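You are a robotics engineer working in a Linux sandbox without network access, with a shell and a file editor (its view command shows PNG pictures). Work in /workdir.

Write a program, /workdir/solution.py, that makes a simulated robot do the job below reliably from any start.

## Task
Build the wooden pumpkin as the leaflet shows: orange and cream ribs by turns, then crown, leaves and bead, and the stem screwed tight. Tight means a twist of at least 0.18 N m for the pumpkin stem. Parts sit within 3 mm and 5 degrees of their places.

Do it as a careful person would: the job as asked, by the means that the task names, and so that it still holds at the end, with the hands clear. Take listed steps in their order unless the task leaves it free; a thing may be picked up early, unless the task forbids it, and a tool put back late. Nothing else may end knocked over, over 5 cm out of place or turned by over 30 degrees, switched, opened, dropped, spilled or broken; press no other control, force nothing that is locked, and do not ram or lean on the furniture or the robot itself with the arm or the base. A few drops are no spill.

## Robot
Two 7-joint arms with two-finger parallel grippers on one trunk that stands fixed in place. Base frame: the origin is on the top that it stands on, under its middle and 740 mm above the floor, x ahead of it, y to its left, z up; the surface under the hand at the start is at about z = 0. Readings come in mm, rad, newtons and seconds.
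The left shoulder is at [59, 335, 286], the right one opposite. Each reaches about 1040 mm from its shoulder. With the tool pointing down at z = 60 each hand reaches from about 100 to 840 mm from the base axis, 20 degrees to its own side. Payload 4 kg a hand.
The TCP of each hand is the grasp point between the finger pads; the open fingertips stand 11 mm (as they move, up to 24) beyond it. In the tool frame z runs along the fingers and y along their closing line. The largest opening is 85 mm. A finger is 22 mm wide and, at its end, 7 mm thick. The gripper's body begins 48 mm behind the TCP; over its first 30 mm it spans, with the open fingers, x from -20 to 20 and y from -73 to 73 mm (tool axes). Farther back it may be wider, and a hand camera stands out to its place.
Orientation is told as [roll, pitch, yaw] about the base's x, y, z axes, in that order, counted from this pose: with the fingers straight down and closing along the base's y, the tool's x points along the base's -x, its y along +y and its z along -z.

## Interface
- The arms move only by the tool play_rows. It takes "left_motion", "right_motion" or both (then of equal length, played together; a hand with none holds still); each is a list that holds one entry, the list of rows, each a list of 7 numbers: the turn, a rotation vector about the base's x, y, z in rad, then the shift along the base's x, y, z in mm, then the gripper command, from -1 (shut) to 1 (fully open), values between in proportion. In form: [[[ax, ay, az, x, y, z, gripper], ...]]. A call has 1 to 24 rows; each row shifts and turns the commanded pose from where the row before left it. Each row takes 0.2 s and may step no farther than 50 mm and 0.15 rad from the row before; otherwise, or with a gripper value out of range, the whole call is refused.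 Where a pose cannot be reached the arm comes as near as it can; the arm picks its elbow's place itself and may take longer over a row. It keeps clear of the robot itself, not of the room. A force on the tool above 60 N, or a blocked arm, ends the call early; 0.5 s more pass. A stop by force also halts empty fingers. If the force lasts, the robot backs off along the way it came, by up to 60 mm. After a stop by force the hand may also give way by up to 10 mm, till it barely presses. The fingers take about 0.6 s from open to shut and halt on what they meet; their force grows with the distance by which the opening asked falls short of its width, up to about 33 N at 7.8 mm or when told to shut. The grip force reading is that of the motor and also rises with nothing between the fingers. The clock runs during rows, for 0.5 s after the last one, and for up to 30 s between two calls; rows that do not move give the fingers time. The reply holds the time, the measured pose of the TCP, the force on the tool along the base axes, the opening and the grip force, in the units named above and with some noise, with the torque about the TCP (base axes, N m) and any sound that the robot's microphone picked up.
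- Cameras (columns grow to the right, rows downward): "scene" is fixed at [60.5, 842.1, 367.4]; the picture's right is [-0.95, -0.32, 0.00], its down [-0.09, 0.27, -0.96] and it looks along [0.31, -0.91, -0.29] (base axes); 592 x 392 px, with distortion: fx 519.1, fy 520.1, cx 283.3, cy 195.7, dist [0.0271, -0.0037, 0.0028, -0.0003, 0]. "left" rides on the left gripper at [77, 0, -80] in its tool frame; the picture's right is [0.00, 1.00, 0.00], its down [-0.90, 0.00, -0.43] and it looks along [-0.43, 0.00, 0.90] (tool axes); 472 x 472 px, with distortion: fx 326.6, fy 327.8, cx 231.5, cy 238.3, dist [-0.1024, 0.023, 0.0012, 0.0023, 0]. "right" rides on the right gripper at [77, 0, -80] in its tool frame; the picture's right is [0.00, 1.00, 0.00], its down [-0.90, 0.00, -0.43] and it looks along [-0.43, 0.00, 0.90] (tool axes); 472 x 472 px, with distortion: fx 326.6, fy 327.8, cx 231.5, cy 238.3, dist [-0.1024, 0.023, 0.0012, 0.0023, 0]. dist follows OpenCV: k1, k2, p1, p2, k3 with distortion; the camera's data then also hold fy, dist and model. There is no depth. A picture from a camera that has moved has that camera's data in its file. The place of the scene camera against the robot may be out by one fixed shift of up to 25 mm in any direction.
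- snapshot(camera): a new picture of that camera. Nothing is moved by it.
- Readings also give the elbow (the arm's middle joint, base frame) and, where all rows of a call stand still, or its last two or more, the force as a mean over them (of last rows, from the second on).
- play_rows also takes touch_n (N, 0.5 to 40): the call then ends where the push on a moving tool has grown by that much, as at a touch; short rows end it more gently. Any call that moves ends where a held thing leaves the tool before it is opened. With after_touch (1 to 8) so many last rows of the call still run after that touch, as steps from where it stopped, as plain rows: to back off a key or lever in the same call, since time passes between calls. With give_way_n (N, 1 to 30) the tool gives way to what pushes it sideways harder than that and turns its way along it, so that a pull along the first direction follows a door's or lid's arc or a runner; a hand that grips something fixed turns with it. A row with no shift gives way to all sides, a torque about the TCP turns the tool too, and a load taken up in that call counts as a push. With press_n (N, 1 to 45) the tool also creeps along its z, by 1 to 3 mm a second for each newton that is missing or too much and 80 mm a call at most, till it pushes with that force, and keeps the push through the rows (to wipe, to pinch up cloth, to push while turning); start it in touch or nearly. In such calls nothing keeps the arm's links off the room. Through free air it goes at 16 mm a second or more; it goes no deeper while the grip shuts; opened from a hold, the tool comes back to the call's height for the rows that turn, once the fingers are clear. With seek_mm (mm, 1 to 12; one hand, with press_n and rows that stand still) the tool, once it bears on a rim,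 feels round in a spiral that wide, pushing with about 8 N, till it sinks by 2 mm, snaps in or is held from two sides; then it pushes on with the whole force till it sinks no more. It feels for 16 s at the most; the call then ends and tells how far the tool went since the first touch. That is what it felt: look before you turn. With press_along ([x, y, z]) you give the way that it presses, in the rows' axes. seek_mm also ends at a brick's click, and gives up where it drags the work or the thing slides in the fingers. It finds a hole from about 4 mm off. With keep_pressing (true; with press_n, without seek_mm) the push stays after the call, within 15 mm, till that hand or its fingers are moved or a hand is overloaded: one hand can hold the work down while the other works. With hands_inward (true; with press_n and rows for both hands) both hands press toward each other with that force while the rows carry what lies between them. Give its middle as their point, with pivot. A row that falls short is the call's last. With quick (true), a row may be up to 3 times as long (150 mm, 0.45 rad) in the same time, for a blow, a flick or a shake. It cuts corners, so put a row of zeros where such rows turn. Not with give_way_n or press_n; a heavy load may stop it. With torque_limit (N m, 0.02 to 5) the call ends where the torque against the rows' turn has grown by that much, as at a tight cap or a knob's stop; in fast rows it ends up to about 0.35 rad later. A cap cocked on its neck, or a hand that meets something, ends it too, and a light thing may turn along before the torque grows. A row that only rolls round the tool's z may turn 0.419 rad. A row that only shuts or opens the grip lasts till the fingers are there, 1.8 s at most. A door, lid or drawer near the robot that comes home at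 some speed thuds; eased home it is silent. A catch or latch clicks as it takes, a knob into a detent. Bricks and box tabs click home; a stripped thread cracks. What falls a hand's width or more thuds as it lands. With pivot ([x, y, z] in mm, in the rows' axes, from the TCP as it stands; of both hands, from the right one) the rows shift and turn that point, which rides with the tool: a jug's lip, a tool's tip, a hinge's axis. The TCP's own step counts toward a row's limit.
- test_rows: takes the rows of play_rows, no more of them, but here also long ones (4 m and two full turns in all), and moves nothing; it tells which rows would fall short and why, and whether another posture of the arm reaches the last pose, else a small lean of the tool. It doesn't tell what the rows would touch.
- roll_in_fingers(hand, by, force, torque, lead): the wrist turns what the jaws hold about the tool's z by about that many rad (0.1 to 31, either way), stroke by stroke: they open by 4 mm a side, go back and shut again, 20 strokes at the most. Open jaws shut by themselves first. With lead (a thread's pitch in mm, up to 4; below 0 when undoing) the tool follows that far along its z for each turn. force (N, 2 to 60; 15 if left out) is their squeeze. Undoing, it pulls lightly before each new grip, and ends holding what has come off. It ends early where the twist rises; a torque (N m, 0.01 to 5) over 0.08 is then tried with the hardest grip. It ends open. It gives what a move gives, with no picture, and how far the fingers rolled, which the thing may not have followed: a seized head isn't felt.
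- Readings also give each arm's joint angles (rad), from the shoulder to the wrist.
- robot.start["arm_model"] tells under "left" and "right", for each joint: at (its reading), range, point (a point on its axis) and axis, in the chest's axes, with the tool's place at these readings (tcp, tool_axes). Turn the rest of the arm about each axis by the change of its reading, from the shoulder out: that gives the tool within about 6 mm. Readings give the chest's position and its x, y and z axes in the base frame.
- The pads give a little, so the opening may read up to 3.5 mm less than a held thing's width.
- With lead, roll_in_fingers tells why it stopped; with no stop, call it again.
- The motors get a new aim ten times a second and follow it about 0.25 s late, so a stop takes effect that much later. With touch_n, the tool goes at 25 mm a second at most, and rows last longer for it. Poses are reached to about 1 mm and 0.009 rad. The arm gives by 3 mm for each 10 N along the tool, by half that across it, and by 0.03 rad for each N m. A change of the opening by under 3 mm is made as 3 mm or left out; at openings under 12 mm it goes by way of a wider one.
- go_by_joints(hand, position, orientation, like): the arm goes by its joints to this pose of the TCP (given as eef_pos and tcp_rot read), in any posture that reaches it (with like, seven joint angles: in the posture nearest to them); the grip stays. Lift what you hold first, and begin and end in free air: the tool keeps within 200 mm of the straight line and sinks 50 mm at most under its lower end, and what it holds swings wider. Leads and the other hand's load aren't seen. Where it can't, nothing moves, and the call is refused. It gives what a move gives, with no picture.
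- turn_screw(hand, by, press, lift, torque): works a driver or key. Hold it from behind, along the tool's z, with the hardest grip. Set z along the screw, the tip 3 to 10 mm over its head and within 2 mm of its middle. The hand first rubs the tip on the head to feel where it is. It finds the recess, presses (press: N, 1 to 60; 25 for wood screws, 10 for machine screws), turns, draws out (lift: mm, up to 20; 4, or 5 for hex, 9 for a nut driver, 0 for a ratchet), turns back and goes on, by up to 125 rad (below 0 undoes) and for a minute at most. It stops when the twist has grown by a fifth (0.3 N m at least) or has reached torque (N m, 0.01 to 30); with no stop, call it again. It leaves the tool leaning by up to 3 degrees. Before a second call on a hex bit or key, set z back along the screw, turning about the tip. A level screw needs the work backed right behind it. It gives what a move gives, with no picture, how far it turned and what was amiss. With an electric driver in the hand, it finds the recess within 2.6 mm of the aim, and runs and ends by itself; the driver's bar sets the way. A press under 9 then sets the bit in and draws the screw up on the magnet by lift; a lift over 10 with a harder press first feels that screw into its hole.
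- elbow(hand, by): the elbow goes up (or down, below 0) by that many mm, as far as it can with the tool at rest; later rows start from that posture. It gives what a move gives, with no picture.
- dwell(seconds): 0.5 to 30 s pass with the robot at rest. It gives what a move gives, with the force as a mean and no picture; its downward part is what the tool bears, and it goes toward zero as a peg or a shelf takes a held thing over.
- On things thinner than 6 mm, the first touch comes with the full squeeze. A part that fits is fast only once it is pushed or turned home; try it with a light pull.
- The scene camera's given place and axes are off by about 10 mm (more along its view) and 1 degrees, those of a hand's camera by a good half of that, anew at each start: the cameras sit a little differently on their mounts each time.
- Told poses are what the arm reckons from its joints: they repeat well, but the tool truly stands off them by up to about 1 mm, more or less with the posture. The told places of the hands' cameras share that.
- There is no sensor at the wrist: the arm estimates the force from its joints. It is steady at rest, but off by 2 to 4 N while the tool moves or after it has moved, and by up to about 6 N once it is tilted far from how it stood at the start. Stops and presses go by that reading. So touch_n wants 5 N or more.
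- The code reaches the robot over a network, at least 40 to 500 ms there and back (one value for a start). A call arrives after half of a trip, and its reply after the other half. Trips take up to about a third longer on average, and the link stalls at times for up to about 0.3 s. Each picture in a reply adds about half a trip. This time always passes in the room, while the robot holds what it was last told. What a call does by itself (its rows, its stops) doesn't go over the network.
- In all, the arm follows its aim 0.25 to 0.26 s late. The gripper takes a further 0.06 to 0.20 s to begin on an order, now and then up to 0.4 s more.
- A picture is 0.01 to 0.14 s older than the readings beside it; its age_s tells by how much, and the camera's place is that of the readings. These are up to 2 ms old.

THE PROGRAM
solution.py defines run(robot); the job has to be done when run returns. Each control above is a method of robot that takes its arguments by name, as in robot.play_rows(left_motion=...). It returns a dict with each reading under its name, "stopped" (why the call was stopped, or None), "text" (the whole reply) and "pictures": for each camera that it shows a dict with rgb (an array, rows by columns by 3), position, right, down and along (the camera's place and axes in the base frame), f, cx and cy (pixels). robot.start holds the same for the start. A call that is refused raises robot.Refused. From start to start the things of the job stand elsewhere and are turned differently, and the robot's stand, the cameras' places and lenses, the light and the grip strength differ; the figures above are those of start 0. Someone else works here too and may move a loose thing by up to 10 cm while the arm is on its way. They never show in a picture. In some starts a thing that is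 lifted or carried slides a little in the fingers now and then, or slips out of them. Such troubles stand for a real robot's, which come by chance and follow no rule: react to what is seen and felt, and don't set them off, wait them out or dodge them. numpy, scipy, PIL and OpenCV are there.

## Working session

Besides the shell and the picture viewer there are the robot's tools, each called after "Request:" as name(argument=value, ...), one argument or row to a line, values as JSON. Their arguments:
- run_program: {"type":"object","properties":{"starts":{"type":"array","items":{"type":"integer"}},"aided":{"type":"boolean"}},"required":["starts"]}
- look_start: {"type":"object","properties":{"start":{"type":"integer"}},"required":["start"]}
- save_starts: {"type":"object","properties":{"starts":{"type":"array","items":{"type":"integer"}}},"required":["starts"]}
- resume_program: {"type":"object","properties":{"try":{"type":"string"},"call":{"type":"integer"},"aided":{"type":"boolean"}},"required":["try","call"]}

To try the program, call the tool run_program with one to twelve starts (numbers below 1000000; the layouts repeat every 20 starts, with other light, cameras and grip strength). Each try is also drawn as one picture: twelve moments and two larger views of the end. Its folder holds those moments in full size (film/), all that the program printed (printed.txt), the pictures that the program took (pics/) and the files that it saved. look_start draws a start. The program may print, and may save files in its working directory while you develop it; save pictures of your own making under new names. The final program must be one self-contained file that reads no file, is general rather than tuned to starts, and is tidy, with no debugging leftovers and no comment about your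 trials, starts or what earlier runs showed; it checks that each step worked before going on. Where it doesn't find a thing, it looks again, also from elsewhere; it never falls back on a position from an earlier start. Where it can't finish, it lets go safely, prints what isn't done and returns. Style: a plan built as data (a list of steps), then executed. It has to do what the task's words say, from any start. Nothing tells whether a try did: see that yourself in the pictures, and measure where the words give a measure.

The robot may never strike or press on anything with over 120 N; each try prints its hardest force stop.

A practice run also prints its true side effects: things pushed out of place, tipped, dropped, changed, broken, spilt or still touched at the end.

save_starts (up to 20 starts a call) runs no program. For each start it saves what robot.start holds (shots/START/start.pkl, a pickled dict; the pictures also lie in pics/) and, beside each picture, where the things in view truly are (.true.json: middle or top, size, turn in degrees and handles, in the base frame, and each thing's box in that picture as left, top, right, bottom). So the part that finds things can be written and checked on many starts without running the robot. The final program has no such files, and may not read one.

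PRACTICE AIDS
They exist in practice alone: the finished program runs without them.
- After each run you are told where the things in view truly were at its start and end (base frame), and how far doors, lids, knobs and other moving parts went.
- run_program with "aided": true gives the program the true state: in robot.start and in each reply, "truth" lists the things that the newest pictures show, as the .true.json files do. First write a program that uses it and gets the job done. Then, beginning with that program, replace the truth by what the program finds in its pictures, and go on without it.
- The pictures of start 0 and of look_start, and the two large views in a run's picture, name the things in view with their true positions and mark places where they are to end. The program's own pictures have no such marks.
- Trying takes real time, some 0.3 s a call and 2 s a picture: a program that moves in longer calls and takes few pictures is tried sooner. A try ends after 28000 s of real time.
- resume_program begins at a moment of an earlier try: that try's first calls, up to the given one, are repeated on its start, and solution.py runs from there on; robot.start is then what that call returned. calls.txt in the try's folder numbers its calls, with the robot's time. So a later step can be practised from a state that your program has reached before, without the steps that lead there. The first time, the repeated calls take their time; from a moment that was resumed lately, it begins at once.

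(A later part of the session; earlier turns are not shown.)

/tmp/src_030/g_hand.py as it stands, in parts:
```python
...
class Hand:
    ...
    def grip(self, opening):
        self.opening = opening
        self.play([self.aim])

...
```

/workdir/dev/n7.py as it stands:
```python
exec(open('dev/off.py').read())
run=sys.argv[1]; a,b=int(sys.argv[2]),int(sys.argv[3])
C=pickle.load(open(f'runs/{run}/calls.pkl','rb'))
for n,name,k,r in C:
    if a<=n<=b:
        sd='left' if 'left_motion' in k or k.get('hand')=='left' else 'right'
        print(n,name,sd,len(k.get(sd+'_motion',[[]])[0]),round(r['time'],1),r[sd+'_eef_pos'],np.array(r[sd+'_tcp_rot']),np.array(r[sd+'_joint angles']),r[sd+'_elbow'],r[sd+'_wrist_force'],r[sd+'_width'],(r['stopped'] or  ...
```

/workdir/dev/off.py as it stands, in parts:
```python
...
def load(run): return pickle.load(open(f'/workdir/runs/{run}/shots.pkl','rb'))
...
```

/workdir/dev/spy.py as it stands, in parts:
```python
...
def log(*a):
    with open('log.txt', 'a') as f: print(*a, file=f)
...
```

```bash
cd /workdir; cat > dev/v1.py <<'E'
# true rib positions over time
import sys,pickle,numpy as np
run=sys.argv[1]; a,b=int(sys.argv[2]),int(sys.argv[3]); pat=sys.argv[4] if len(sys.argv)>4 else 'rib'
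S=pickle.load(open(f'/workdir/runs/{run}/shots.pkl','rb'))
for s in S:
    if a<=s['n']<=b:
        print(s['n'],s['cam'],'; '.join(f"{t['name'][:1]}{t['name'].split()[-1][:2]} {[round(x) for x in t['centre']]} y{t['yaw']:.0f} t{t['tilt']}" for t in s['truth'] or [] if any(p in t['name'] for p in pat.split(','))))
E
python dev/v1.py 030_start248 520 650 "orange rib"; python dev/n7.py 030_start248 554 568 | cut -c1-250; sed -n 266,303p runs/030_start248/log.txt | cut -c1-220
```

```text
526 left ori [259, 214, 79] y-81 t0; ori [308, 265, 86] y-5 t3; ori [277, 322, 79] y63 t0; ori [200, 245, 79] y-153 t0; ori [211, 312, 79] y135 t0
531 left ori [259, 214, 79] y-81 t0; ori [308, 265, 86] y-5 t3; ori [277, 322, 79] y63 t0; ori [200, 245, 79] y-153 t0; ori [211, 312, 79] y135 t0
545 left ori [259, 214, 79] y-81 t0; ori [308, 265, 86] y-5 t3; ori [277, 322, 79] y63 t0; ori [200, 245, 79] y-153 t0; ori [211, 312, 79] y135 t0
550 left ori [259, 214, 79] y-81 t0; ori [308, 265, 86] y-5 t3; ori [277, 322, 79] y63 t0; ori [200, 245, 79] y-153 t0; ori [211, 312, 79] y135 t0
554 left ori [259, 214, 79] y-81 t0; ori [308, 265, 86] y-5 t3; ori [277, 322, 79] y63 t0; ori [200, 245, 79] y-153 t0; ori [211, 312, 79] y135 t0
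559 left ori [259, 214, 79] y-81 t0; ori [308, 265, 86] y-5 t3; ori [277, 322, 79] y63 t0; ori [200, 245, 79] y-153 t0; ori [211, 312, 79] y135 t0
572 left ori [259, 214, 79] y-81 t0; ori [308, 265, 86] y-5 t3; ori [277, 322, 79] y63 t0; ori [200, 245, 79] y-153 t0; ori [211, 312, 79] y135 t0
576 left ori [259, 214, 79] y-81 t0; ori [308, 265, 86] y-5 t3; ori [277, 322, 79] y63 t0; ori [200, 245, 79] y-153 t0; ori [211, 312, 79] y135 t0
579 left ori [259, 214, 79] y-81 t0; ori [308, 265, 86] y-5 t3; ori [277, 322, 79] y63 t0; ori [200, 245, 79] y-153 t0; ori [211, 312, 79] y135 t0
583 left ori [259, 214, 79] y-81 t0; ori [308, 265, 86] y-5 t3; ori [277, 322, 79] y63 t0; ori [200, 245, 79] y-153 t0; ori [211, 312, 79] y135 t0
591 left ori [259, 214, 79] y-81 t0; ori [308, 265, 86] y-5 t3; ori [277, 322, 79] y63 t0; ori [200, 245, 79] y-153 t0; ori [211, 312, 79] y135 t0
604 right ori [259, 214, 79] y-81 t0; ori [308, 265, 86] y-5 t3; ori [277, 322, 79] y63 t0; ori [200, 245, 79] y-153 t0; ori [211, 312, 79] y135 t0
607 right ori [259, 214, 79] y-81 t0; ori [308, 265, 86] y-5 t3; ori [277, 322, 79] y63 t0; ori [200, 245, 79] y-153 t0; ori [211, 312, 79] y135 t0
616 right ori [259, 214, 79] y-81 t0; ori [308, 265, 86] y-6 t3; ori [277, 322, 79] y63 t0; ori [200, 245, 79] y-153 t0; ori [211, 312, 79] y135 t0
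621 right ori [259, 214, 79] y-81 t0; ori [308, 265, 86] y-6 t3; ori [277, 322, 79] y63 t0; ori [200, 245, 79] y-153 t0; ori [211, 312, 79] y135 t0
629 right ori [259, 214, 79] y-81 t0; ori [308, 265, 86] y-6 t3; ori [277, 322, 79] y63 t0; ori [200, 245, 79] y-153 t0; ori [211, 312, 79] y135 t0
633 right ori [259, 214, 79] y-81 t0; ori [308, 265, 86] y-6 t3; ori [277, 322, 79] y63 t0; ori [200, 245, 79] y-153 t0; ori [211, 312, 79] y135 t0
643 right ori [259, 214, 79] y-81 t0; ori [308, 265, 85] y-6 t3; ori [277, 322, 79] y63 t0; ori [200, 245, 79] y-153 t0; ori [211, 312, 79] y135 t0
649 left ori [259, 214, 79] y-81 t0; ori [308, 265, 85] y-6 t3; ori [277, 322, 79] y63 t0; ori [200, 245, 79] y-153 t0; ori [211, 312, 79] y135 t0
555 play_rows left 1 1116.7 [451.5, 216.3, 174.3] [ 0.   -0.35 -1.05] [ 0.17  0.28  0.13  2.08 -0.56  0.66 -1.72] [178.0, 316.0, 689.0] [0.8, 0.6, -0.3] 40.9 
556 play_rows left 24 1122.2 [449.2, 163.8, 119.0] [0.04 0.04 2.43] [ 0.08  0.54 -0.41  1.88  0.23  0.75  0.12] [271.9, 319.0, 649.0] [0.1, 0.0, 0.2] 40.9 
557 play_rows left 4 1123.7 [451.8, 155.3, 110.3] [0.   0.   1.94] [ 0.06  0.6  -0.52  1.84  0.4   0.81  0.42] [294.0, 322.0, 635.0] [0.0, -1.3, 0.6] 40.9 
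558 dwell right 0 1124.8 [194.2, -563.3, 429.6] [-0.01  0.   -2.61] [-0.15 -0.17  0.73  1.58  0.11  1.69  1.42] [-7.1, -327.0, 701.0] [-0.4, 0.2, -1.3] 85.1 
560 play_rows left 3 1126.3 [451.8, 156.5, 57.3] [0.   0.   1.95] [ 0.11  0.69 -0.45  1.89  0.46  0.67  0.36] [324.8, 306.9, 612.0] [-0.5, -1.0, 1.1] 40.9 
561 play_rows left 7 1128.4 [451.4, 155.9, 25.3] [0.   0.   1.95] [ 0.14  0.75 -0.4   1.9   0.5   0.59  0.32] [344.2, 295.0, 595.0] [-1.1, -0.3, 1.5] 40.9 
562 play_rows left 1 1129.6 [451.5, 156.0, 25.6] [0.   0.   1.95] [ 0.14  0.75 -0.4   1.9   0.5   0.59  0.32] [343.1, 295.2, 595.0] [-1.3, -0.2, 1.8] 21.4 
563 play_rows left 3 1130.9 [451.8, 156.2, 37.0] [0.   0.   1.95] [ 0.13  0.73 -0.42  1.9   0.48  0.62  0.34] [335.9, 300.0, 602.0] [0.1, -1.1, -0.9] 21.4 
564 play_rows left 5 1132.5 [452.0, 156.5, 132.1] [0.   0.   1.95] [ 0.05  0.56 -0.53  1.81  0.36  0.87  0.44] [281.2, 324.8, 643.8] [-0.5, -0.7, -0.2] 21.4 
565 play_rows left 21 1137.4 [314.5, -3.2, 348.4] [-0.01 -0.96 -2.09] [-0.02  0.34 -0.4   1.79 -0.84  1.34 -1.09] [199.0, 338.1, 683.0] [-0.7, 1.6, -2.4] 20.8 
566 dwell right 0 1138.5 [194.2, -563.2, 429.6] [-0.01  0.   -2.61] [-0.15 -0.17  0.73  1.58  0.11  1.69  1.42] [-7.1, -327.0, 701.0] [-0.4, 0.2, -1.2] 85.1 
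567 play_rows left 10 1139.1 [315.0, -1.4, 349.2] [-0.   -0.96 -2.09] [-0.02  0.34 -0.4   1.78 -0.84  1.35 -1.08] [198.1, 339.1, 682.9] [-0.8, 1.4, -2.1] 0.0 stopped in row 1 (left hand): the held thing left the tool; the commanded pose is now the 
568 play_rows left 1 1140.5 [315.1, -1.4, 349.0] [-0.   -0.96 -2.09] [-0.02  0.34 -0.4   1.78 -0.84  1.35 -1.08] [198.9, 339.0, 683.2] [-1.2, 0.9, -2.2] 84.8 
cream rib 4 left cost 1.88 to base call 526 t 1048.4 cpu 136
   measure cream rack 0.88 532 [-0.08 -0.39  0.36] [-3.94 -1.54  0.3 ]
   gripped True 5.9 6 [-0.4 -1.3  1.9]
NOTE DROP cream rib 4 [383.73 192.23 251.14] call 537
   [538] SOUND ['heard: thud']
MISHAP Lost('the cream rib 4 is not where it was') call 539
checkpoint 539 mishap t 1072.6
   search part cream rib 4 at [351.99 239.19   0.  ] False call 542
      score 0.44 [484.41 159.1    3.48] 0
   search part cream rib 4 at [484.41 159.1    3.48] True call 545
      score 0.67 [485.14 158.71   2.61] 1
   search part cream rib 4 at [485.14 158.71   2.61] True call 550
      score 0.75 [485.75 158.31   2.9 ] 2
   guess cream rib 4 0.86 [483.33 161.04   3.  ] -159
   anyhow cream rib 4 [(0.74, 244), (0.53, 166), (0.59, 192), (0.38, 116), (0.74, 243), (0.95, 296)] True TRUE [ 0.07  0.14 -0.  ] tilt 90 (mine 90.0) yaw -158.0 (mine -158.6)
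cream rib 4 left cost 1.36 to hand call 554 t 1110.7 cpu 143
   measure cream rib 4 0.88 143 [-0.71 -0.    1.24] [-0.  -0.   4.9]
   gripped True 21.4 21 [-1.3 -0.2  1.8]
   [566] SOUND ['heard: thud, thud, thud']
MISHAP Lost('the cream rib 4 is not where it was') call 566
checkpoint 566 mishap t 1138.5
   [567] play_rows STOPPED: stopped in row 1 (left hand): the held thing left the tool; the commanded pose is now the measured one
   search part cream rib 4 at [269.42   0.32   0.  ] False call 569
      score 0.34 [146.61 -42.07  48.13] 0
   search part cream rib 4 at [146.61 -42.07  48.13] True call 572
      score 0.57 [ 72.05 -52.47   2.98] 1
   search part cream rib 4 at [ 72.05 -52.47   2.98] True call 576
      score 0.64 [ 71.11 -51.67   2.99] 2
   guess cream rib 4 0.83 [ 72.74 -52.78   3.  ] -86
   anyhow cream rib 4 [(0.84, 256), (0.42, 108), (0.85, 258), (0.41, 105), (0.84, 256), (0.89, 253)] True TRUE [-0.22 -0.07  0.  ] tilt 90 (mine 90.0) yaw -87.0 (mine -87.0)
cream rib 4 left cost 5.97 to hand call 579 t 1161.6 cpu 153
   measure cream rib 4 0.84 134 [ 0.36  0.   -0.45] [ 0.   -0.   10.95]
   gripped True 17.5 21 [-1.8 -2.   1.8]
   hold cream rib 4 0.79 60 [-3.39  1.08  1.35] [-2.15 36.49 19.93] width 17.5 TRUE [ 2.63 -0.6  -0.76] tilt 52 (mine 53.6) yaw -172.0 (mine -171.4)
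   hold cream rib 4 0.93 68 [-0.89  0.57  0.72] [-3.58 82.47 20.23] width 17.5 TRUE [ 0.21 -0.08  0.77] tilt 52 (mine 51.7) yaw -172.0 (mine -172.5)
   gripped True 5.9 6 [-2.4 -0.7  0.1]
checkpoint 599 cream rib 4 t 1202.3
cream rib 4 right cost 4.18 to base call 599 t 1202.3 cpu 154
```

View /workdir/runs/030_start248/film.png

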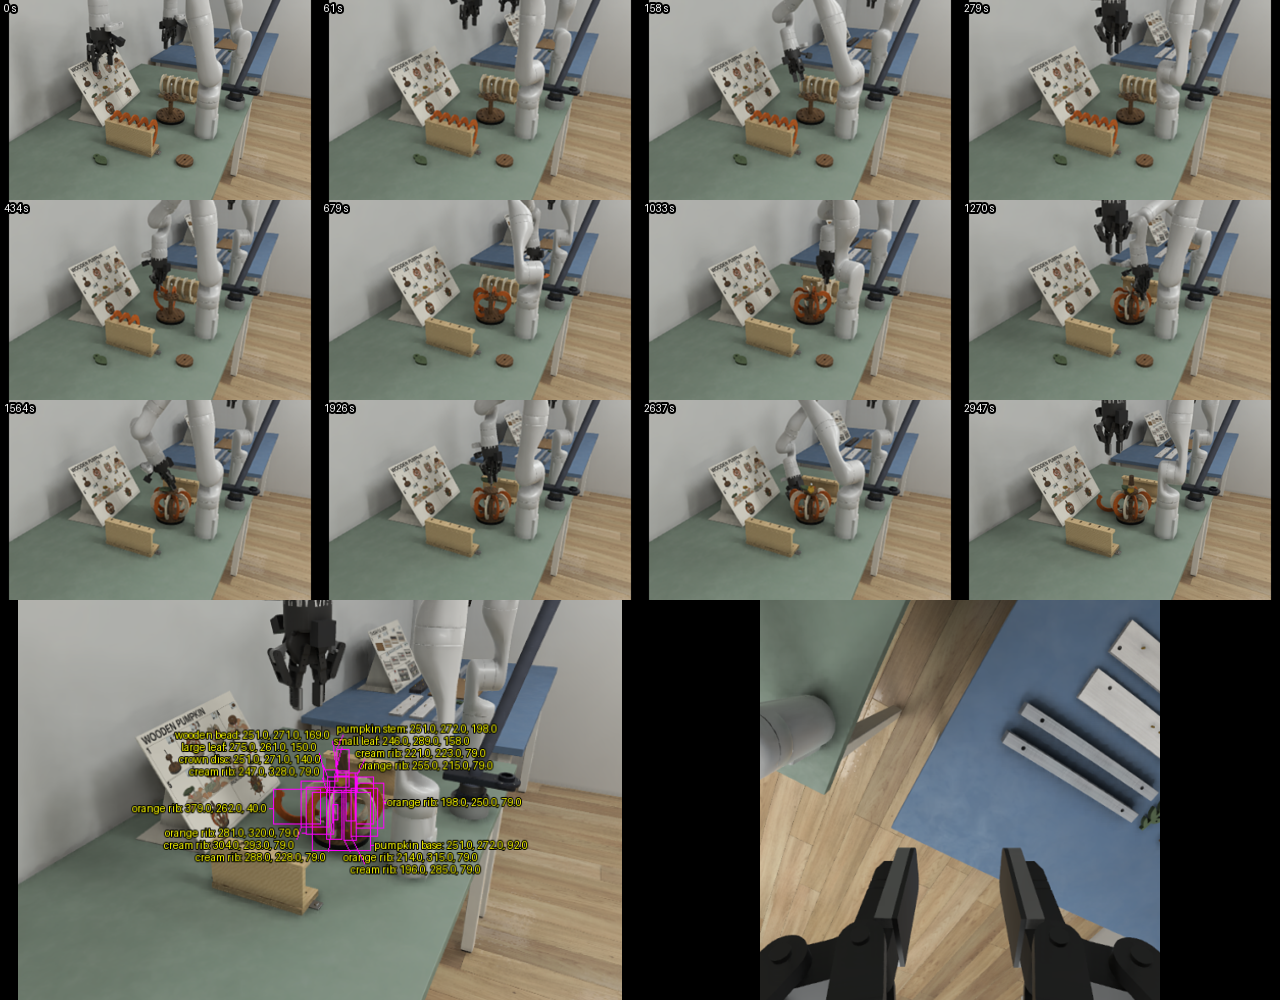

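```bash
cd /workdir; python dev/v1.py 030_start248 190 530 "orange rib" | awk -F'; ' '{print substr($1,1,10), $2}' | uniq -f2 ; python dev/v1.py 030_start248 650 1500 "orange rib" | awk -F'; ' '{print substr($1,1,10), $2}' | uniq -f2; sed -n 219,265p runs/030_start248/log.txt | cut -c1-200
```

```text
191 left o ori [308, 262, 98] y-10 t0
198 left o ori [307, 262, 79] y-9 t0
268 right  ori [307, 262, 79] y-9 t0
289 left o ori [307, 262, 79] y-9 t0
319 left o ori [307, 265, 86] y-6 t3
400 right  ori [307, 265, 86] y-6 t3
420 left o ori [307, 265, 86] y-6 t3
460 left o ori [308, 265, 86] y-5 t3
511 right  ori [308, 265, 86] y-5 t3
517 left o ori [308, 265, 86] y-5 t3
662 left o ori [308, 265, 85] y-6 t3
753 left o ori [308, 265, 85] y-8 t2
765 left o ori [308, 264, 85] y-10 t2
772 left o ori [308, 264, 85] y-11 t2
782 left o ori [309, 264, 85] y-12 t2
801 left o ori [309, 263, 85] y-13 t2
811 left o ori [309, 264, 85] y-13 t3
872 left o ori [310, 264, 85] y-12 t3
888 left o ori [310, 264, 85] y-13 t4
921 left o ori [311, 265, 85] y-13 t4
962 left o ori [311, 265, 84] y-12 t5
993 left o ori [312, 265, 84] y-12 t5
1003 left  ori [312, 265, 84] y-12 t5
1015 left  ori [312, 265, 84] y-13 t5
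1037 left  ori [313, 265, 84] y-12 t6
1058 left  ori [313, 266, 84] y-11 t7
1069 left  ori [313, 267, 84] y-10 t7
1078 left  ori [314, 266, 83] y-11 t7
1088 left  ori [314, 267, 83] y-11 t7
1123 left  ori [314, 266, 83] y-11 t7
1135 left  ori [314, 266, 83] y-12 t8
1147 left  ori [315, 266, 83] y-12 t8
1179 left  ori [315, 267, 82] y-11 t9
1191 left  ori [316, 268, 82] y-9 t10
1202 left  ori [320, 270, 79] y-9 t14
1213 left  ori [321, 270, 79] y-9 t14
1244 left  ori [321, 270, 79] y-9 t15
1366 right ori [321, 270, 79] y-9 t15
1435 right ori [322, 270, 79] y-9 t15
1441 left  ori [322, 270, 79] y-9 t15
1495 left  ori [379, 262, 40] y2 t86
cream rib 1 left cost 0.45 to base call 431 t 900.9 cpu 131
   measure cream rack 0.89 785 [0.24 0.27 0.42] [-0.76 -0.36 -1.57]
   gripped True 5.9 6 [-0.1 -0.7  1.1]
   measure base 0.75 599 [ 0.03  0.84 -0.48] [ 4.15 -0.6   0.19]
   hold cream rib 1 0.96 43 [ 0.43 -0.35 -1.29] [-0.08 -0.    1.26] width 5.9 TRUE [-1.32  0.5   1.32] tilt 0 (mine 0.1) yaw -45.0 (mine -45.2)
   hold cream rib 1 0.93 42 [ 0.   -0.33  0.  ] [ 0.07 -0.    0.99] width 5.9 TRUE [-0.89  0.49  0.04] tilt 0 (mine 0.2) yaw -45.0 (mine -45.2)
   measure base 0.69 339 [-0.06 -0.07  0.22] [ 4.71  1.76 -1.39]
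   hold cream rib 1 1.0 46 [ 0.48  0.19 -1.11] [-0.43 -0.    0.92] width 5.9 TRUE [-0.72  0.28  1.55] tilt 0 (mine 0.1) yaw -45.0 (mine -45.2)
   hold cream rib 1 0.91 42 [-0.    0.21  0.  ] [-0.4   0.    0.56] width 5.9 TRUE [-0.24  0.27  0.43] tilt 0 (mine 0.1) yaw -45.0 (mine -45.2)
      sink to -5 [ 0.03 -0.06  5.2  -0.26  0.02  5.12] [-1.1 -1.   1.9] True
      sink to wiggle [-0.24 -0.28  3.06 -0.23 -0.2   3.06] [-1.7  0.9 -1.1] True
      sink to wiggle [-0.41 -0.34  0.25 -0.61  0.02  0.2 ] [-1.8  1.1  1.6] True
   measure base 0.76 678 [-0.   -0.2  -0.26] [-3.62 -1.13 -1.54]
   sits cream rib 1 1.0 100 [0.43 0.61 1.07] [14.58 -3.53 -4.74] TRUE [-0.26  0.6  -0.26] tilt 1 (mine 0.2) yaw -46.0 (mine -45.5)
checkpoint 460 cream rib 1 t 942.3
cream rib 2 left cost 0.48 to base call 460 t 942.3 cpu 132
   measure cream rack 0.91 857 [-0.29 -0.09  0.3 ] [-0.72 -0.69  0.73]
   gripped True 5.9 6 [-0.1  0.5  4.3]
   measure base 0.8 695 [-0.37 -0.28  0.36] [-4.7   0.8   2.29]
   hold cream rib 2 0.96 43 [ 0.51 -0.06 -1.03] [-0.64 -0.    0.37] width 5.9 TRUE [-0.51  0.27  2.22] tilt 0 (mine 0.2) yaw 26.0 (mine 26.5)
   hold cream rib 2 0.91 41 [-0.   -0.06  0.  ] [-0.63 -0.    0.38] width 5.9 TRUE [0.   0.27 1.19] tilt 0 (mine 0.2) yaw 26.0 (mine 26.5)
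   measure base 0.64 351 [0.2  0.25 0.32] [0.61 1.76 0.59]
   hold cream rib 2 0.96 43 [ 0.64 -0.14 -0.94] [-0.3   0.    0.24] width 5.9 TRUE [-1.4   0.53  1.45] tilt 0 (mine 0.2) yaw 26.0 (mine 26.5)
   hold cream rib 2 0.98 45 [ 0.   -0.17  0.  ] [-0.06 -0.    1.25] width 5.9 TRUE [-0.76  0.57  0.51] tilt 0 (mine 0.2) yaw 26.0 (mine 26.4)
      sink to -5 [-0.13  0.15 -0.12 -0.17 -0.04 -0.13] [ 0.3 -0.7  1.7] True
   measure base 0.74 699 [-0.17 -0.25 -0.16] [-0.58 -1.55 -0.86]
   sits cream rib 2 1.0 91 [0.98 0.28 1.61] [ 3.72  9.11 -5.51] TRUE [-0.01 -0.05 -0.8 ] tilt 0 (mine 0.1) yaw 26.0 (mine 26.6)
checkpoint 484 cream rib 2 t 983.6
cream rib 3 left cost 1.36 to base call 484 t 983.6 cpu 133
   measure cream rack 0.9 695 [-0.22 -0.24 -0.21] [-1.18 -0.52  0.98]
   gripped True 5.9 6 [-0.7 -0.7  1.2]
   measure base 0.8 659 [ 0.71  0.06 -0.71] [ 3.66 -3.05  0.24]
   hold cream rib 3 0.96 43 [-1.26 -0.29  2.71] [0.57 0.   0.46] width 5.9 TRUE [-0.65 -0.17  1.53] tilt 2 (mine 0.1) yaw -117.0 (mine -117.5)
   hold cream rib 3 0.89 40 [ 0.   -0.32  0.  ] [ 0.41 -0.    1.34] width 5.9 TRUE [-1.91 -0.13  4.23] tilt 2 (mine 0.1) yaw -117.0 (mine -117.5)
   measure base 0.77 337 [-0.57  0.04  0.76] [2.94 0.22 0.81]
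   hold cream rib 3 0.95 38 [-1.25  0.46  2.7 ] [0.13 0.   0.08] width 5.9 TRUE [-0.64  0.18  1.43] tilt 3 (mine 0.4) yaw -117.0 (mine -117.5)
   hold cream rib 3 0.9 36 [0.   0.45 0.  ] [0.12 0.   0.08] width 5.9 TRUE [-1.89  0.18  4.13] tilt 3 (mine 0.4) yaw -117.0 (mine -117.5)
      sink to -5 [-0.49  0.46 12.09 -0.26  0.49 12.15] [-0.9 -1.8  1.1] True
   hold cream rib 3 0.98 99 [-1.22 -0.5   3.93] [ -0.   -51.38  -0.  ] width 5.9 TRUE [0.7  0.12 0.45] tilt 3 (mine 3.1) yaw -117.0 (mine -117.4)
   side pads 0.89 40 [-0.7  -0.5  -0.56]
   measure base 0.81 336 [-0.02 -0.03  0.11] [-0.09 -0.58 -0.02]
   hold cream rib 3 1.0 40 [ 0.94 -0.16 -1.43] [ 0.61 -0.   -0.17] width 5.9 TRUE [-1.1  -0.37  1.32] tilt 0 (mine 0.2) yaw -117.0 (mine -117.4)
   hold cream rib 3 0.89 34 [-0.   -0.16  0.  ] [ 0.49  0.   -0.15] width 5.9 TRUE [-0.16 -0.38 -0.12] tilt 0 (mine 0.2) yaw -117.0 (mine -117.4)
      sink to -5 [-0.65  0.37 -0.45 -0.53  0.55 -0.42] [-0.9 -0.3  2.3] True
   measure base 0.79 695 [ 0.28  0.05 -0.64] [-1.89  1.69  1.17]
   sits cream rib 3 1.0 77 [0.57 0.39 1.35] [ 3.65  0.18 -3.76] TRUE [ 0.11 -0.15 -0.22] tilt 0 (mine 0.2) yaw -117.0 (mine -117.2)
checkpoint 526 cream rib 3 t 1048.4
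```

```bash
cd /workdir; cat > dev/v2.py <<'E'
# unplanned losses from the fingers: which grasp
import sys,pickle,re,glob,numpy as np
np.set_printoptions(precision=1,suppress=True,linewidth=200)
for run in sorted(sum([glob.glob(f'/workdir/runs/{b}_*') for b in sys.argv[1:]],[])):
    L=open(run+'/log.txt').read().split('\n'); ST=pickle.load(open(run+'/states.pkl','rb')); C={c[0]:c for c in pickle.load(open(run+'/calls.pkl','rb'))}
    held=None; last=None; drop=False; grip=None
    for l in L:
        m=re.match(r'(\S.*) (left|right) cost (\S+) to (.*) call (\d+)',l)
        if m: last=m; drop=False
        if 'gripped' in l: grip=l.split()[1:4]
        if 'NOTE DROP' in l: drop=True
        m=re.match(r"MISHAP Lost\('the (.*) is not where it was'\) call (\d+)",l)
        if m and last and not drop and m[1]==last[1]:
            n=int(m[2]); st=ST[n]; g=st['hands'][last[2]][7]
            w=[C[k][3].get(last[2]+'_width') for k in range(n-3,n+1) if k in C]
            if g is None: continue
            G=np.array(g[0]); c=C.get(n)
            print(run[-3:],n,m[1],last[2],'to',last[4][:4],'grip',grip,'gw',g[2],'at',G[:3,3],'z',G[:3,2].round(2),'w',w,(c and c[3].get('stopped') or '')[:50])
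E
python dev/v2.py 030 027
```

```text
224 421 crown left to base grip ['True', '65.9', '66'] gw 66 at [-0.4 -4.  20.3] z [-0.  -0.3 -0.9] w [65.9, 65.9, 65.9, 0.0] stopped in row 7 (left hand): the held thing left 
231 477 stem right to [ 41 grip ['True', '0.0', '26'] gw 28 at [-2.4  4.1 25.6] z [-0.1  0.1 -1. ] w [46.0, 0.0, 46.4, 46.4] 
232 515 stem right to [300 grip ['True', '0.0', '26'] gw 28 at [-1.7  0.8 26.2] z [-0.3  0.1 -0.9] w [46.0, 0.0, 46.5, 46.5] 
233 233 orange rib 5 left to base grip ['True', '6.0', '6'] gw 6 at [ 68.   0. 138.] z [ 0.  0. -1.] w [6.0, 6.0, 6.0, 0.0] stopped in row 8 (left hand): the held thing left 
237 177 orange rib 3 left to base grip ['True', '6.1', '6'] gw 6 at [ 68.   0. 138.] z [ 0.  0. -1.] w [6.1, 6.1, 6.1, 0.0] stopped in row 18 (left hand): the held thing left
237 347 cream rib 2 left to base grip ['True', '6.1', '6'] gw 6 at [ 68.   0. 138.] z [ 0.  0. -1.] w [16.0, 16.0, 16.0] 
237 389 cream rib 3 left to base grip ['True', '6.1', '6'] gw 6 at [ 68.   0. 138.] z [ 0.  0. -1.] w [16.0, 16.0, 16.0] 
237 458 crown left to base grip ['True', '64.3', '66'] gw 66 at [ 0.   0.  18.4] z [ 0.  0. -1.] w [84.7, 64.3, 64.3, 53.7] stopped in row 2 (left hand): the held thing left 
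237 629 stem right to [300 grip ['True', '0.0', '26'] gw 26 at [-0.2  0.  26.3] z [ 0.3  0.  -0.9] w [45.9, 0.0, 46.2, 46.9] 
240 135 orange rib 2 left to base grip ['True', '6.0', '6'] gw 6 at [ 70.1   0.  137.8] z [-0.2  0.  -1. ] w [20.0, 6.0, 6.0, 0.0] stopped in row 2 (left hand): the held thing left 
241 535 cream rib 4 left to hand grip ['True', '0.0', '25'] gw 6 at [ 70.1   0.  137.8] z [-0.2  0.  -1. ] w [45.2, 0.0, 45.6, 45.6] 
241 559 cream rib 4 left to hand grip ['True', '0.0', '25'] gw 6 at [ 70.1   0.  137.8] z [-0.2  0.  -1. ] w [45.2, 0.0, 45.6, 45.6] 
241 580 cream rib 4 left to hand grip ['True', '0.0', '25'] gw 6 at [ 70.1   0.  137.8] z [-0.2  0.  -1. ] w [45.2, 0.0, 45.2, 45.2] 
241 1002 stem right to base grip ['True', '23.1', '23'] gw 23 at [ 0.   0.  48.1] z [ 0.  0. -1.] w [33.1, 33.1, 33.1] 
242 161 orange rib 2 left to hand grip ['True', '0.0', '25'] gw 6 at [ 70.1   0.  137.8] z [-0.2  0.  -1. ] w [45.2, 0.0, 44.9, 44.9] 
242 181 orange rib 2 left to hand grip ['True', '0.0', '25'] gw 6 at [ 70.1   0.  137.8] z [-0.2  0.  -1. ] w [44.9, 0.0, 44.9, 44.9] 
242 201 orange rib 2 left to hand grip ['True', '0.0', '25'] gw 6 at [ 70.1   0.  137.8] z [-0.2  0.  -1. ] w [44.9, 0.0, 44.9, 44.9] 
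242 240 orange rib 2 left to hand grip ['True', '0.0', '25'] gw 21.5 at [ 77.1 -23.6 120.1] z [ 0.2  0.9 -0.3] w [45.6, 0.0, 45.2, 45.6] 
242 261 orange rib 2 left to hand grip ['True', '0.0', '25'] gw 21.5 at [ 77.1 -23.6 120.1] z [ 0.2  0.9 -0.3] w [45.2, 0.0, 45.2, 45.2] 
242 282 orange rib 2 left to hand grip ['True', '0.0', '25'] gw 21.5 at [ 77.1 -23.6 120.1] z [ 0.2  0.9 -0.3] w [45.2, 0.0, 44.9, 44.9] 
242 324 orange rib 2 left to hand grip ['True', '0.0', '25'] gw 21.5 at [ 77.1 -23.6 120.1] z [ 0.2  0.9 -0.3] w [45.2, 0.0, 45.2, 45.2] 
242 344 orange rib 2 left to hand grip ['True', '0.0', '25'] gw 21.5 at [ 77.1 -23.6 120.1] z [ 0.2  0.9 -0.3] w [45.2, 0.0, 45.2, 45.2] 
242 364 orange rib 2 left to hand grip ['True', '0.0', '25'] gw 21.5 at [ 77.1 -23.6 120.1] z [ 0.2  0.9 -0.3] w [45.2, 0.0, 44.9, 44.9] 
242 407 orange rib 2 left to hand grip ['True', '0.0', '25'] gw 21.5 at [ 77.1 -23.6 120.1] z [ 0.2  0.9 -0.3] w [45.2, 0.0, 44.9, 44.9] 
242 428 orange rib 2 left to hand grip ['True', '0.0', '25'] gw 21.5 at [ 77.1 -23.6 120.1] z [ 0.2  0.9 -0.3] w [44.9, 0.0, 45.2, 45.2] 
243 473 cream rib 3 right to hand grip ['True', '0.0', '21'] gw 6 at [ 68.   0. 138.] z [ 0.  0. -1.] w [40.5, 0.0, 40.9, 40.9] 
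243 523 cream rib 3 right to hand grip ['True', '0.0', '21'] gw 6 at [ 68.   0. 138.] z [ 0.  0. -1.] w [0.0, 0.0, 0.0] 
243 635 cream rib 3 right to hand grip ['True', '7.6', '8'] gw 6 at [ 68.   0. 138.] z [ 0.  0. -1.] w [41.6, 41.6, 41.6] 
246 245 orange rib 4 left to hand grip ['True', '20.8', '21'] gw 21 at [ 29.8 -23.  123.7] z [ 0.2  1.  -0. ] w [40.9, 40.9, 20.8, 0.0] stopped in row 3 (left hand): the held thing left 
246 267 orange rib 4 left to hand grip ['True', '0.0', '21'] gw 21 at [ 29.8 -23.  123.7] z [ 0.2  1.  -0. ] w [41.2, 0.0, 41.6, 41.6] 
246 288 orange rib 4 left to hand grip ['True', '0.0', '21'] gw 21 at [ 29.8 -23.  123.7] z [ 0.2  1.  -0. ] w [40.9, 0.0, 41.2, 41.2] 
247 252 orange rib 5 right to base grip ['True', '6.1', '6'] gw 6 at [ 63.9   0.  137.3] z [ 0.3  0.  -0.9] w [16.0, 16.0, 16.0] 
247 384 cream rib 3 right to hand grip ['True', '0.0', '25'] gw 6 at [ 70.1   0.  137.8] z [-0.2  0.  -1. ] w [45.1, 0.0, 44.8, 44.8] 
247 456 cream rib 3 right to hand grip ['False', '19.5', '6'] gw 21 at [ 67. -23.  40.] z [0.1 1.  0.1] w [29.4, 29.4, 29.4] 
247 609 cream rib 3 left to base grip ['True', '6.1', '6'] gw 6 at [ 68.   0. 138.] z [ 0.  0. -1.] w [16.0, 16.0, 16.0] 
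247 727 crown left to base grip ['True', '0.0', '66'] gw 6 at [31.   0.  25.2] z [1.  0.  0.2] w [84.8, 0.0, 84.8, 84.8] 
248 295 orange rib 5 left to base grip ['True', '5.9', '6'] gw 6 at [ 63.9   0.  137.3] z [ 0.3  0.  -0.9] w [5.9, 5.9, 5.9, 0.0] stopped in row 9 (left hand): the held thing left 
248 330 orange rib 5 left to [  6 grip ['False', '19.5', '6'] gw 21.5 at [ 78.9  23.  117.8] z [ 0.1 -1.  -0.1] w [22.4, 22.4, 0.0] stopped in row 15 (left hand): the held thing left
248 356 orange rib 5 left to hand grip ['True', '22.1', '21'] gw 21 at [ 84.8  22.1 105.5] z [ 0. -1. -0.] w [22.1, 22.1, 21.4, 0.0] stopped in row 8 (left hand): the held thing left 
248 381 orange rib 5 left to hand grip ['True', '26.4', '25'] gw 25 at [ 45.3 -22.8  27.8] z [-0.2  1.  -0. ] w [26.4, 26.4, 26.4, 0.0] stopped in row 12 (left hand): the held thing left
248 566 cream rib 4 left to hand grip ['True', '21.4', '21'] gw 21 at [88.2 22.1 85.5] z [ 0. -1. -0.] w [21.4, 21.4, 20.8, 0.0] 
248 656 crown left to base grip ['True', '66.0', '66'] gw 66 at [-0.4 -4.  20.3] z [-0.  -0.3 -0.9] w [66.0, 66.0, 66.0, 0.0] stopped in row 10 (left hand): the held thing left
248 694 crown left to base grip ['True', '66.0', '66'] gw 66 at [-4.7 -3.4 19.4] z [-0.1 -0.1 -1. ] w [76.9, 76.9, 76.9] 
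248 1300 bead left to base grip ['True', '25.7', '26'] gw 26 at [-2.   0.  24.9] z [ 0.  0. -1.] w [48.5, 48.5, 48.5] 
254 289 orange rib 3 left to base grip ['True', '6.0', '6'] gw 6 at [ 68.   0. 138.] z [ 0.  0. -1.] w [16.0, 16.0, 16.0] 
255 396 orange rib 5 left to hand grip ['True', '0.0', '21'] gw 21 at [ 63.2 -22.1  37.3] z [ 0.  1. -0.] w [40.7, 0.0, 40.7, 40.7] 
255 562 orange rib 5 right to base grip ['True', '5.9', '6'] gw 6 at [ 68.   0. 138.] z [ 0.  0. -1.] w [16.1, 16.1, 16.1] 
255 946 large leaf right to base grip ['True', '25.5', '26'] gw 26 at [ 2.7  0.  25.7] z [ 0.2  0.  -1. ] w [25.5, 25.5, 25.5, 0.0] stopped in row 5 (right hand): the held thing left
255 1040 small leaf right to base grip ['True', '25.5', '26'] gw 26 at [ 2.7  0.  25.7] z [ 0.2  0.  -1. ] w [25.5, 25.5, 25.5, 0.0] stopped in row 5 (right hand): the held thing left
256 114 orange rib 1 left to base grip ['True', '6.1', '6'] gw 6 at [ 68.   0. 138.] z [ 0.  0. -1.] w [6.1, 6.1, 6.1, 0.0] stopped in row 11 (left hand): the held thing left
256 427 cream rib 3 left to base grip ['True', '6.1', '6'] gw 6 at [ 68.   0. 138.] z [ 0.  0. -1.] w [6.1, 6.1, 6.1, 0.0] stopped in row 5 (left hand): the held thing left 
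256 559 cream rib 4 left to hand grip ['True', '0.0', '25'] gw 6 at [ 68.   0. 138.] z [ 0.  0. -1.] w [45.2, 0.0, 45.2, 45.2] 
256 837 cream rib 5 right to hand grip ['True', '6.1', '6'] gw 21 at [59.4 23.  34.6] z [-0.1 -1.  -0.1] w [28.1, 28.1, 28.1, 28.1] stopped in row 17 (left hand): the held thing left
256 953 large leaf left to base grip ['True', '25.5', '26'] gw 26 at [-6.7  0.  25.7] z [-0.2  0.  -1. ] w [46.0, 25.5, 25.5, 0.0] stopped in row 3 (left hand): the held thing left 
256 1119 bead left to base grip ['False', '48.3', '28'] gw 28 at [-2.4  4.1 25.6] z [-0.1  0.1 -1. ] w [47.9, 48.3, 48.3, 47.9] 
256 1198 stem right to [ 50 grip ['True', '28.9', '26'] gw 26 at [-13.4   0.   29.1] z [ 0.9  0.  -0.4] w [46.4, 28.9, 28.9, 0.0] stopped in row 3 (right hand): the held thing left
256 1221 stem right to [ 50 grip ['True', '28.9', '26'] gw 26 at [-13.4   0.   29.1] z [ 0.9  0.  -0.4] w [28.9, 28.9, 28.9, 0.0] stopped in row 10 (right hand): the held thing lef
259 336 orange rib 3 right to base grip ['True', '5.9', '6'] gw 6 at [ 68.   0. 138.] z [ 0.  0. -1.] w [15.8, 15.8, 15.8] 
259 614 orange rib 5 left to base grip ['True', '5.9', '6'] gw 6 at [ 68.   0. 138.] z [ 0.  0. -1.] w [15.8, 15.8, 15.8] 
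259 782 cream rib 2 left to hand grip ['True', '7.6', '8'] gw 6 at [ 68.   0. 138.] z [ 0.  0. -1.] w [41.2, 41.2, 41.2] 
259 1373 stem right to [ 50 grip ['True', '28.4', '26'] gw 26 at [-13.4   0.   29.1] z [ 0.9  0.  -0.4] w [35.6, 35.6, 35.6] 
```

```bash
cd /workdir; sed -n '/DROP orange rib 2/,$p' runs/030_start242/log.txt | grep -v -E "checkpoint|search part|score|guess" | cut -c1-230 | head -40; python dev/n7.py 030_start242 150 162 | cut -c1-200; python dev/v1.py 030_start242 140 200 "orange rib,base" | cut -c1-260; cat dev/pics.py | head -30
```

```text
NOTE DROP orange rib 2 [335.75 192.05 220.9 ] call 138
   [139] SOUND ['heard: thud, thud']
MISHAP Lost('the orange rib 2 is not where it was') call 140
   anyhow orange rib 2 [(0.94, 317), (0.94, 318), (0.94, 318), (0.94, 317), (0.94, 318), (0.66, 203)] True TRUE [ 1.75  0.01 -0.44] tilt 90 (mine 89.2) yaw -166.0 (mine -166.1)
orange rib 2 left cost 1.59 to hand call 152 t 319.6 cpu 77
   measure orange rib 2 0.8 135 [ 0.29  0.03 -0.6 ] [-0.   -0.   13.11]
   gripped True 0.0 25 [ 1.1 -0.4  6.5]
MISHAP Lost('the orange rib 2 is not where it was') call 161
   anyhow orange rib 2 [(0.9, 249), (0.9, 248), (0.9, 249), (0.9, 248), (0.89, 247), (0.65, 163)] True TRUE [ 1.49  0.49 -0.03] tilt 90 (mine 90.3) yaw -164.0 (mine -163.5)
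orange rib 2 left cost 1.6 to hand call 172 t 363.6 cpu 85
   measure orange rib 2 0.82 137 [ 3.22  0.28 -0.87] [ 0.    0.   28.84]
   gripped True 0.0 25 [ 0.8 -0.1  8.1]
MISHAP Lost('the orange rib 2 is not where it was') call 181
   anyhow orange rib 2 [(0.93, 237), (0.94, 238), (0.94, 238), (0.94, 238), (0.93, 237), (0.67, 149)] True TRUE [1.21 0.48 0.62] tilt 88 (mine 88.7) yaw -160.0 (mine -159.8)
orange rib 2 left cost 4.99 to hand call 192 t 400.9 cpu 94
   measure orange rib 2 0.8 135 [ 2.94  0.28 -0.97] [ 0.   -0.   28.36]
   [199] play_rows STOPPED: stopped in row 1 (left hand): the held thing left the tool; the commanded pose is now the measured one
   gripped True 0.0 25 [-0.6  0.5  2.3]
MISHAP Lost('the orange rib 2 is not where it was') call 201
   anyhow orange rib 2 [(0.89, 273), (0.89, 274), (0.89, 275), (0.89, 274), (0.89, 273), (0.55, 148)] True TRUE [ 0.99 -0.24 -0.51] tilt 89 (mine 88.8) yaw -153.0 (mine -152.4)
orange rib 2 left cost 12.42 to [164.72 648.89   3.  ] call 213 t 443.8 cpu 115
   measure orange rib 2 0.79 129 [-0.52 -0.04  0.44] [ 0.   -0.   -4.25]
   gripped True 21.8 21.5 [ 0.9 -0.2  4.2]
   hold orange rib 2 0.89 98 [0.37 0.24 0.94] [ 5.69 16.8  29.68] width 21.4 TRUE [1.26 0.54 0.11] tilt 89 (mine 89.4) yaw -122.0 (mine -121.8)
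   measure orange rib 2 0.91 150 [-1.47  0.   -0.47] [-0.    0.   -3.46]
orange rib 2 left cost 2.04 to hand call 231 t 494.2 cpu 117
   measure orange rib 2 0.92 154 [0.64 0.   1.02] [-0.   -0.    2.41]
   gripped True 0.0 25 [ 1.2 -0.4 15.7]
MISHAP Lost('the orange rib 2 is not where it was') call 240
   anyhow orange rib 2 [(0.9, 300), (0.9, 299), (0.9, 300), (0.9, 301), (0.9, 301), (0.96, 299)] True TRUE [0.26 0.63 0.  ] tilt 90 (mine 90.0) yaw -125.0 (mine -125.1)
orange rib 2 left cost 3.31 to hand call 252 t 530.6 cpu 125
   measure orange rib 2 0.92 154 [0.16 0.   0.64] [ 0.   -0.   -0.18]
   gripped True 0.0 25 [ 4.  -1.5 16.5]
MISHAP Lost('the orange rib 2 is not where it was') call 261
   anyhow orange rib 2 [(0.92, 307), (0.92, 308), (0.92, 307), (0.4, 131), (0.92, 307), (0.94, 293)] True TRUE [1.12 0.24 0.  ] tilt 90 (mine 90.0) yaw -126.0 (mine -125.4)
orange rib 2 left cost 7.31 to hand call 273 t 572.4 cpu 133
   measure orange rib 2 0.9 151 [0.13 0.   0.66] [0.   0.   2.16]
   gripped True 0.0 25 [ 2.7 -0.9 13.8]
MISHAP Lost('the orange rib 2 is not where it was') call 282
   anyhow orange rib 2 [(0.89, 306), (0.88, 306), (0.88, 304), (0.88, 306), (0.88, 306), (0.9, 289)] True TRUE [0.46 0.27 0.  ] tilt 90 (mine 90.0) yaw -126.0 (mine -125.8)
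150 play_rows left 16 318.5 [450.0, 299.1, 189.0] [0.  0.  0.7] [-0.14  0.35 -0.28  1.86  0.12  0.95  2.25] [200.9, 354.8, 682.0] [-0.4, -0.2, 1.4] 85.0 
151 dwell right 0 319.6 [196.0, -563.5, 429.9] [ 0.    0.   -2.61] [-0.81 -0.11  0.21  1.57  0.02  1.68  1.54] [24.6, -300.8, 704.1] [1.1, 1.0, 0.2] 85.0 
153 play_rows left 1 329.9 [450.3, 298.7, 188.6] [0.  0.  0.7] [-0.13  0.35 -0.28  1.86  0.12  0.95  2.24] [200.8, 355.1, 680.9] [-0.7, -0.1, 1.2] 45.2 
154 play_rows left 24 335.4 [468.8, 358.1, 109.6] [-0.01 -0.3  -2.75] [ 0.13  0.7   0.41  1.63 -0.33  1.18  0.02] [329.8, 301.0, 607.0] [0.8, 0.0, 0.4] 45.2 
155 dwell right 0 336.5 [196.0, -563.5, 429.8] [ 0.    0.   -2.61] [-0.81 -0.11  0.21  1.57  0.02  1.68  1.54] [24.6, -300.8, 704.1] [1.2, 1.0, 0.1] 85.0 
157 play_rows left 3 338.0 [454.0, 352.9, 59.5] [-0.   -0.3  -2.75] [ 0.13  0.76  0.4   1.72 -0.38  1.04  0.06] [350.0, 296.9, 588.9] [-1.6, -1.0, 1.0] 45.2 
158 play_rows left 7 340.1 [445.2, 348.7, 28.5] [-0.   -0.3  -2.75] [ 0.13  0.81  0.38  1.77 -0.41  0.95  0.08] [364.1, 297.0, 574.9] [0.2, 0.8, 1.8] 45.2 
159 play_rows left 1 341.5 [447.8, 348.8, 32.6] [ 0.   -0.3  -2.74] [ 0.13  0.8   0.38  1.77 -0.41  0.96  0.08] [360.6, 297.8, 578.0] [1.1, -0.4, 6.5] 0.0 
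160 play_rows left 1 343.2 [447.8, 349.2, 32.9] [ 0.   -0.29 -2.74] [ 0.13  0.8   0.38  1.77 -0.41  0.96  0.08] [360.1, 298.0, 579.0] [0.8, -0.2, -0.2] 44.9 
161 play_rows left 5 344.8 [468.5, 358.8, 109.6] [-0.   -0.3  -2.74] [ 0.13  0.7   0.42  1.64 -0.33  1.19  0.02] [330.9, 301.0, 607.0] [-1.2, -0.6, -0.7] 44.9 
162 play_rows left 1 346.0 [468.6, 358.7, 109.8] [-0.   -0.3  -2.74] [ 0.13  0.7   0.42  1.63 -0.33  1.19  0.02] [330.9, 301.0, 607.0] [-1.1, -0.4, -0.5] 84.6 
146 left pba [358, 114, 92] y7 t0; ori [316, 76, 79] y-137 t0; ori [454, 299, 7] y-166 t90; ori [300, 282, 69] y-90 t0; ori [342, 282, 69] y-90 t0; ori [386, 283, 69] y-84 t2
149 left pba [358, 114, 92] y7 t0; ori [316, 76, 79] y-137 t0; ori [454, 299, 7] y-166 t90; ori [300, 282, 69] y-90 t0; ori [342, 282, 69] y-90 t0; ori [386, 283, 69] y-84 t2
152 left pba [358, 114, 92] y7 t0; ori [316, 76, 79] y-137 t0; ori [454, 299, 7] y-166 t90; ori [300, 282, 69] y-90 t0; ori [342, 282, 69] y-90 t0; ori [386, 283, 69] y-84 t2
156 left pba [358, 114, 92] y7 t0; ori [316, 76, 79] y-137 t0; ori [454, 299, 7] y-166 t90; ori [300, 282, 69] y-90 t0; ori [342, 282, 69] y-90 t0; ori [386, 283, 69] y-84 t2
166 left pba [358, 114, 92] y7 t0; ori [316, 76, 79] y-137 t0; ori [452, 305, 7] y-164 t90; ori [300, 282, 69] y-90 t0; ori [342, 282, 69] y-90 t0; ori [386, 283, 69] y-84 t2
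169 left pba [358, 114, 92] y7 t0; ori [316, 76, 79] y-137 t0; ori [452, 305, 7] y-164 t90; ori [300, 282, 69] y-90 t0; ori [342, 282, 69] y-90 t0; ori [386, 283, 69] y-84 t2
172 left pba [358, 114, 92] y7 t0; ori [316, 76, 79] y-137 t0; ori [452, 305, 7] y-164 t90; ori [300, 282, 69] y-90 t0; ori [342, 282, 69] y-90 t0; ori [386, 283, 69] y-84 t2
176 left pba [358, 114, 92] y7 t0; ori [316, 76, 79] y-137 t0; ori [452, 305, 7] y-164 t90; ori [300, 282, 69] y-90 t0; ori [342, 282, 69] y-90 t0; ori [386, 283, 69] y-84 t2
186 left pba [358, 114, 92] y7 t0; ori [316, 76, 79] y-137 t0; ori [448, 314, 7] y-160 t88; ori [300, 282, 69] y-90 t0; ori [342, 282, 69] y-90 t0; ori [386, 283, 69] y-84 t2
189 left pba [358, 114, 92] y7 t0; ori [316, 76, 79] y-137 t0; ori [448, 314, 7] y-160 t88; ori [300, 282, 69] y-90 t0; ori [342, 282, 69] y-90 t0; ori [386, 283, 69] y-84 t2
192 left pba [358, 114, 92] y7 t0; ori [316, 76, 79] y-137 t0; ori [448, 314, 7] y-160 t88; ori [300, 282, 69] y-90 t0; ori [342, 282, 69] y-90 t0; ori [386, 283, 69] y-84 t2
196 left pba [358, 114, 92] y7 t0; ori [316, 76, 79] y-137 t0; ori [448, 314, 7] y-160 t88; ori [300, 282, 69] y-90 t0; ori [342, 282, 69] y-90 t0; ori [386, 283, 69] y-84 t2
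# python dev/pics.py RUN out cols scale n1 n2 ... : the program's pictures by call number
import sys,pickle,cv2,numpy as np
run,out,cols,sc=sys.argv[1],sys.argv[2],int(sys.argv[3]),float(sys.argv[4])
S={s['n']:s for s in pickle.load(open(f'/workdir/runs/{run}/shots.pkl','rb'))}
ns=[]
for a in sys.argv[5:]:
    if '-' in a: lo,hi=map(int,a.split('-')); ns+=[n for n in S if lo<=n<=hi]
    else: ns.append(min(S,key=lambda n:abs(n-int(a))))
ims=[]
for n in ns:
    im=cv2.resize(np.uint8(S[n]['pic']['rgb'])[...,::-1],None,fx=sc,fy=sc,interpolation=cv2.INTER_CUBIC); cv2.putText(im,f"{n} {S[n]['cam']}",(4,16),0,.55,(0,255,255),2); ims.append(im)
while len(ims)%cols: ims.append(ims[0]*0)
cv2.imwrite(out,np.vstack([np.hstack(ims[i:i+cols]) for i in range(0,len(ims),cols)])); print(ns)
```

```bash
cd /workdir; cat > dev/v3.py <<'E'
# outcome of every grasp of a loose rib, by station
import sys,pickle,re,glob,numpy as np
np.set_printoptions(precision=1,suppress=True,linewidth=200)
from collections import defaultdict
ST8=np.array([(50, 28.5), (63.2, 37.3), (75.7, 48.9), (84.4, 64.6),(88.2, 85.5), (84.8, 105.5), (76, 121.4), (53, 132),(25.1, 123.7)])
R=defaultdict(list)
for run in sorted(sum([glob.glob(f'/workdir/runs/{b}_*') for b in sys.argv[1:]],[])):
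    L=open(run+'/log.txt').read().split('\n'); ST=pickle.load(open(run+'/states.pkl','rb'))
    last=None; grip=None
    for l in L:
        m=re.match(r'(\S.* rib \d) (left|right) cost (\S+) to (.*) call (\d+)',l)
        if m: last=m; grip=None; drop=False
        if 'NOTE DROP' in l: last=None
        if 'gripped' in l and last and grip is None: grip=l.split()[1:4]
        m=re.match(r"checkpoint (\d+) (.*) t ",l)
        if m and last and grip:
            g=ST[int(m[1])]['hands'][last[2]][7]
            if g and float(grip[2])>10 and float(grip[1])>10 and g[2]>10:
                G=np.array(g[0]); tip=G[:3,3]+G[:3,2]*23; k=np.linalg.norm(ST8-tip[[0,2]],axis=1).argmin()
                lean=round(np.degrees(np.arccos(abs(G[1,2]))))
                R[k].append(f"{run[-3:]}:{m[1]} l{lean} w{grip[1]} {'LOST' if m[2]=='mishap' else 'ok'}")
            last=None
for k in sorted(R): print(k,ST8[k],R[k])
E
python dev/v3.py 024 025 027 030
```

```text
0 [50.  28.5] ['188:213 l10 w27.6 ok', '240:474 l0 w27.2 ok', '248:381 l10 w26.4 LOST', '256:593 l10 w27.7 ok', '256:835 l10 w18.2 ok', '259:215 l10 w26.1 ok', '259:812 l30 w18.8 ok']
1 [63.2 37.3] ['184:574 l30 w17.6 ok', '192:184 l0 w19.9 ok', '199:432 l0 w20.0 ok', '241:635 l0 w20.0 ok', '248:599 l30 w17.5 ok', '253:527 l0 w20.1 ok', '255:277 l0 w20.0 ok']
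2 [75.7 48.9] ['237:208 l20 w18.7 ok', '243:706 l30 w18.1 ok', '247:416 l10 w19.8 LOST', '247:486 l10 w19.8 ok', '248:264 l0 w19.1 ok', '255:428 l0 w19.1 ok']
3 [84.4 64.6] ['189:211 l0 w19.2 ok', '248:415 l0 w19.5 ok', '259:938 l10 w20.1 ok']
4 [88.2 85.5] ['184:149 l0 w21.6 ok', '184:674 l10 w20.4 ok', '248:566 l0 w21.4 LOST', '256:148 l10 w20.5 ok', '259:468 l10 w21.1 ok']
5 [ 84.8 105.5] ['184:230 l10 w23.6 ok', '233:264 l0 w21.9 ok', '233:308 l0 w21.9 ok', '240:271 l10 w23.7 ok', '242:231 l20 w21.8 ok', '247:304 l0 w22.1 ok', '248:356 l0 w22.1 LOST', '253:422 l0 w21.9 ok', '256:339 l0 w22.0 ok', '256:873 l0 w22.4 ok']
6 [ 76.  121.4] ['248:325 l10 w24.1 LOST', '253:401 l20 w21.6 ok', '256:495 l20 w21.7 ok']
8 [ 25.1 123.7] ['189:192 l20 w21.2 ok', '246:245 l10 w20.8 LOST', '246:321 l20 w21.1 ok', '248:153 l30 w20.8 ok']
```

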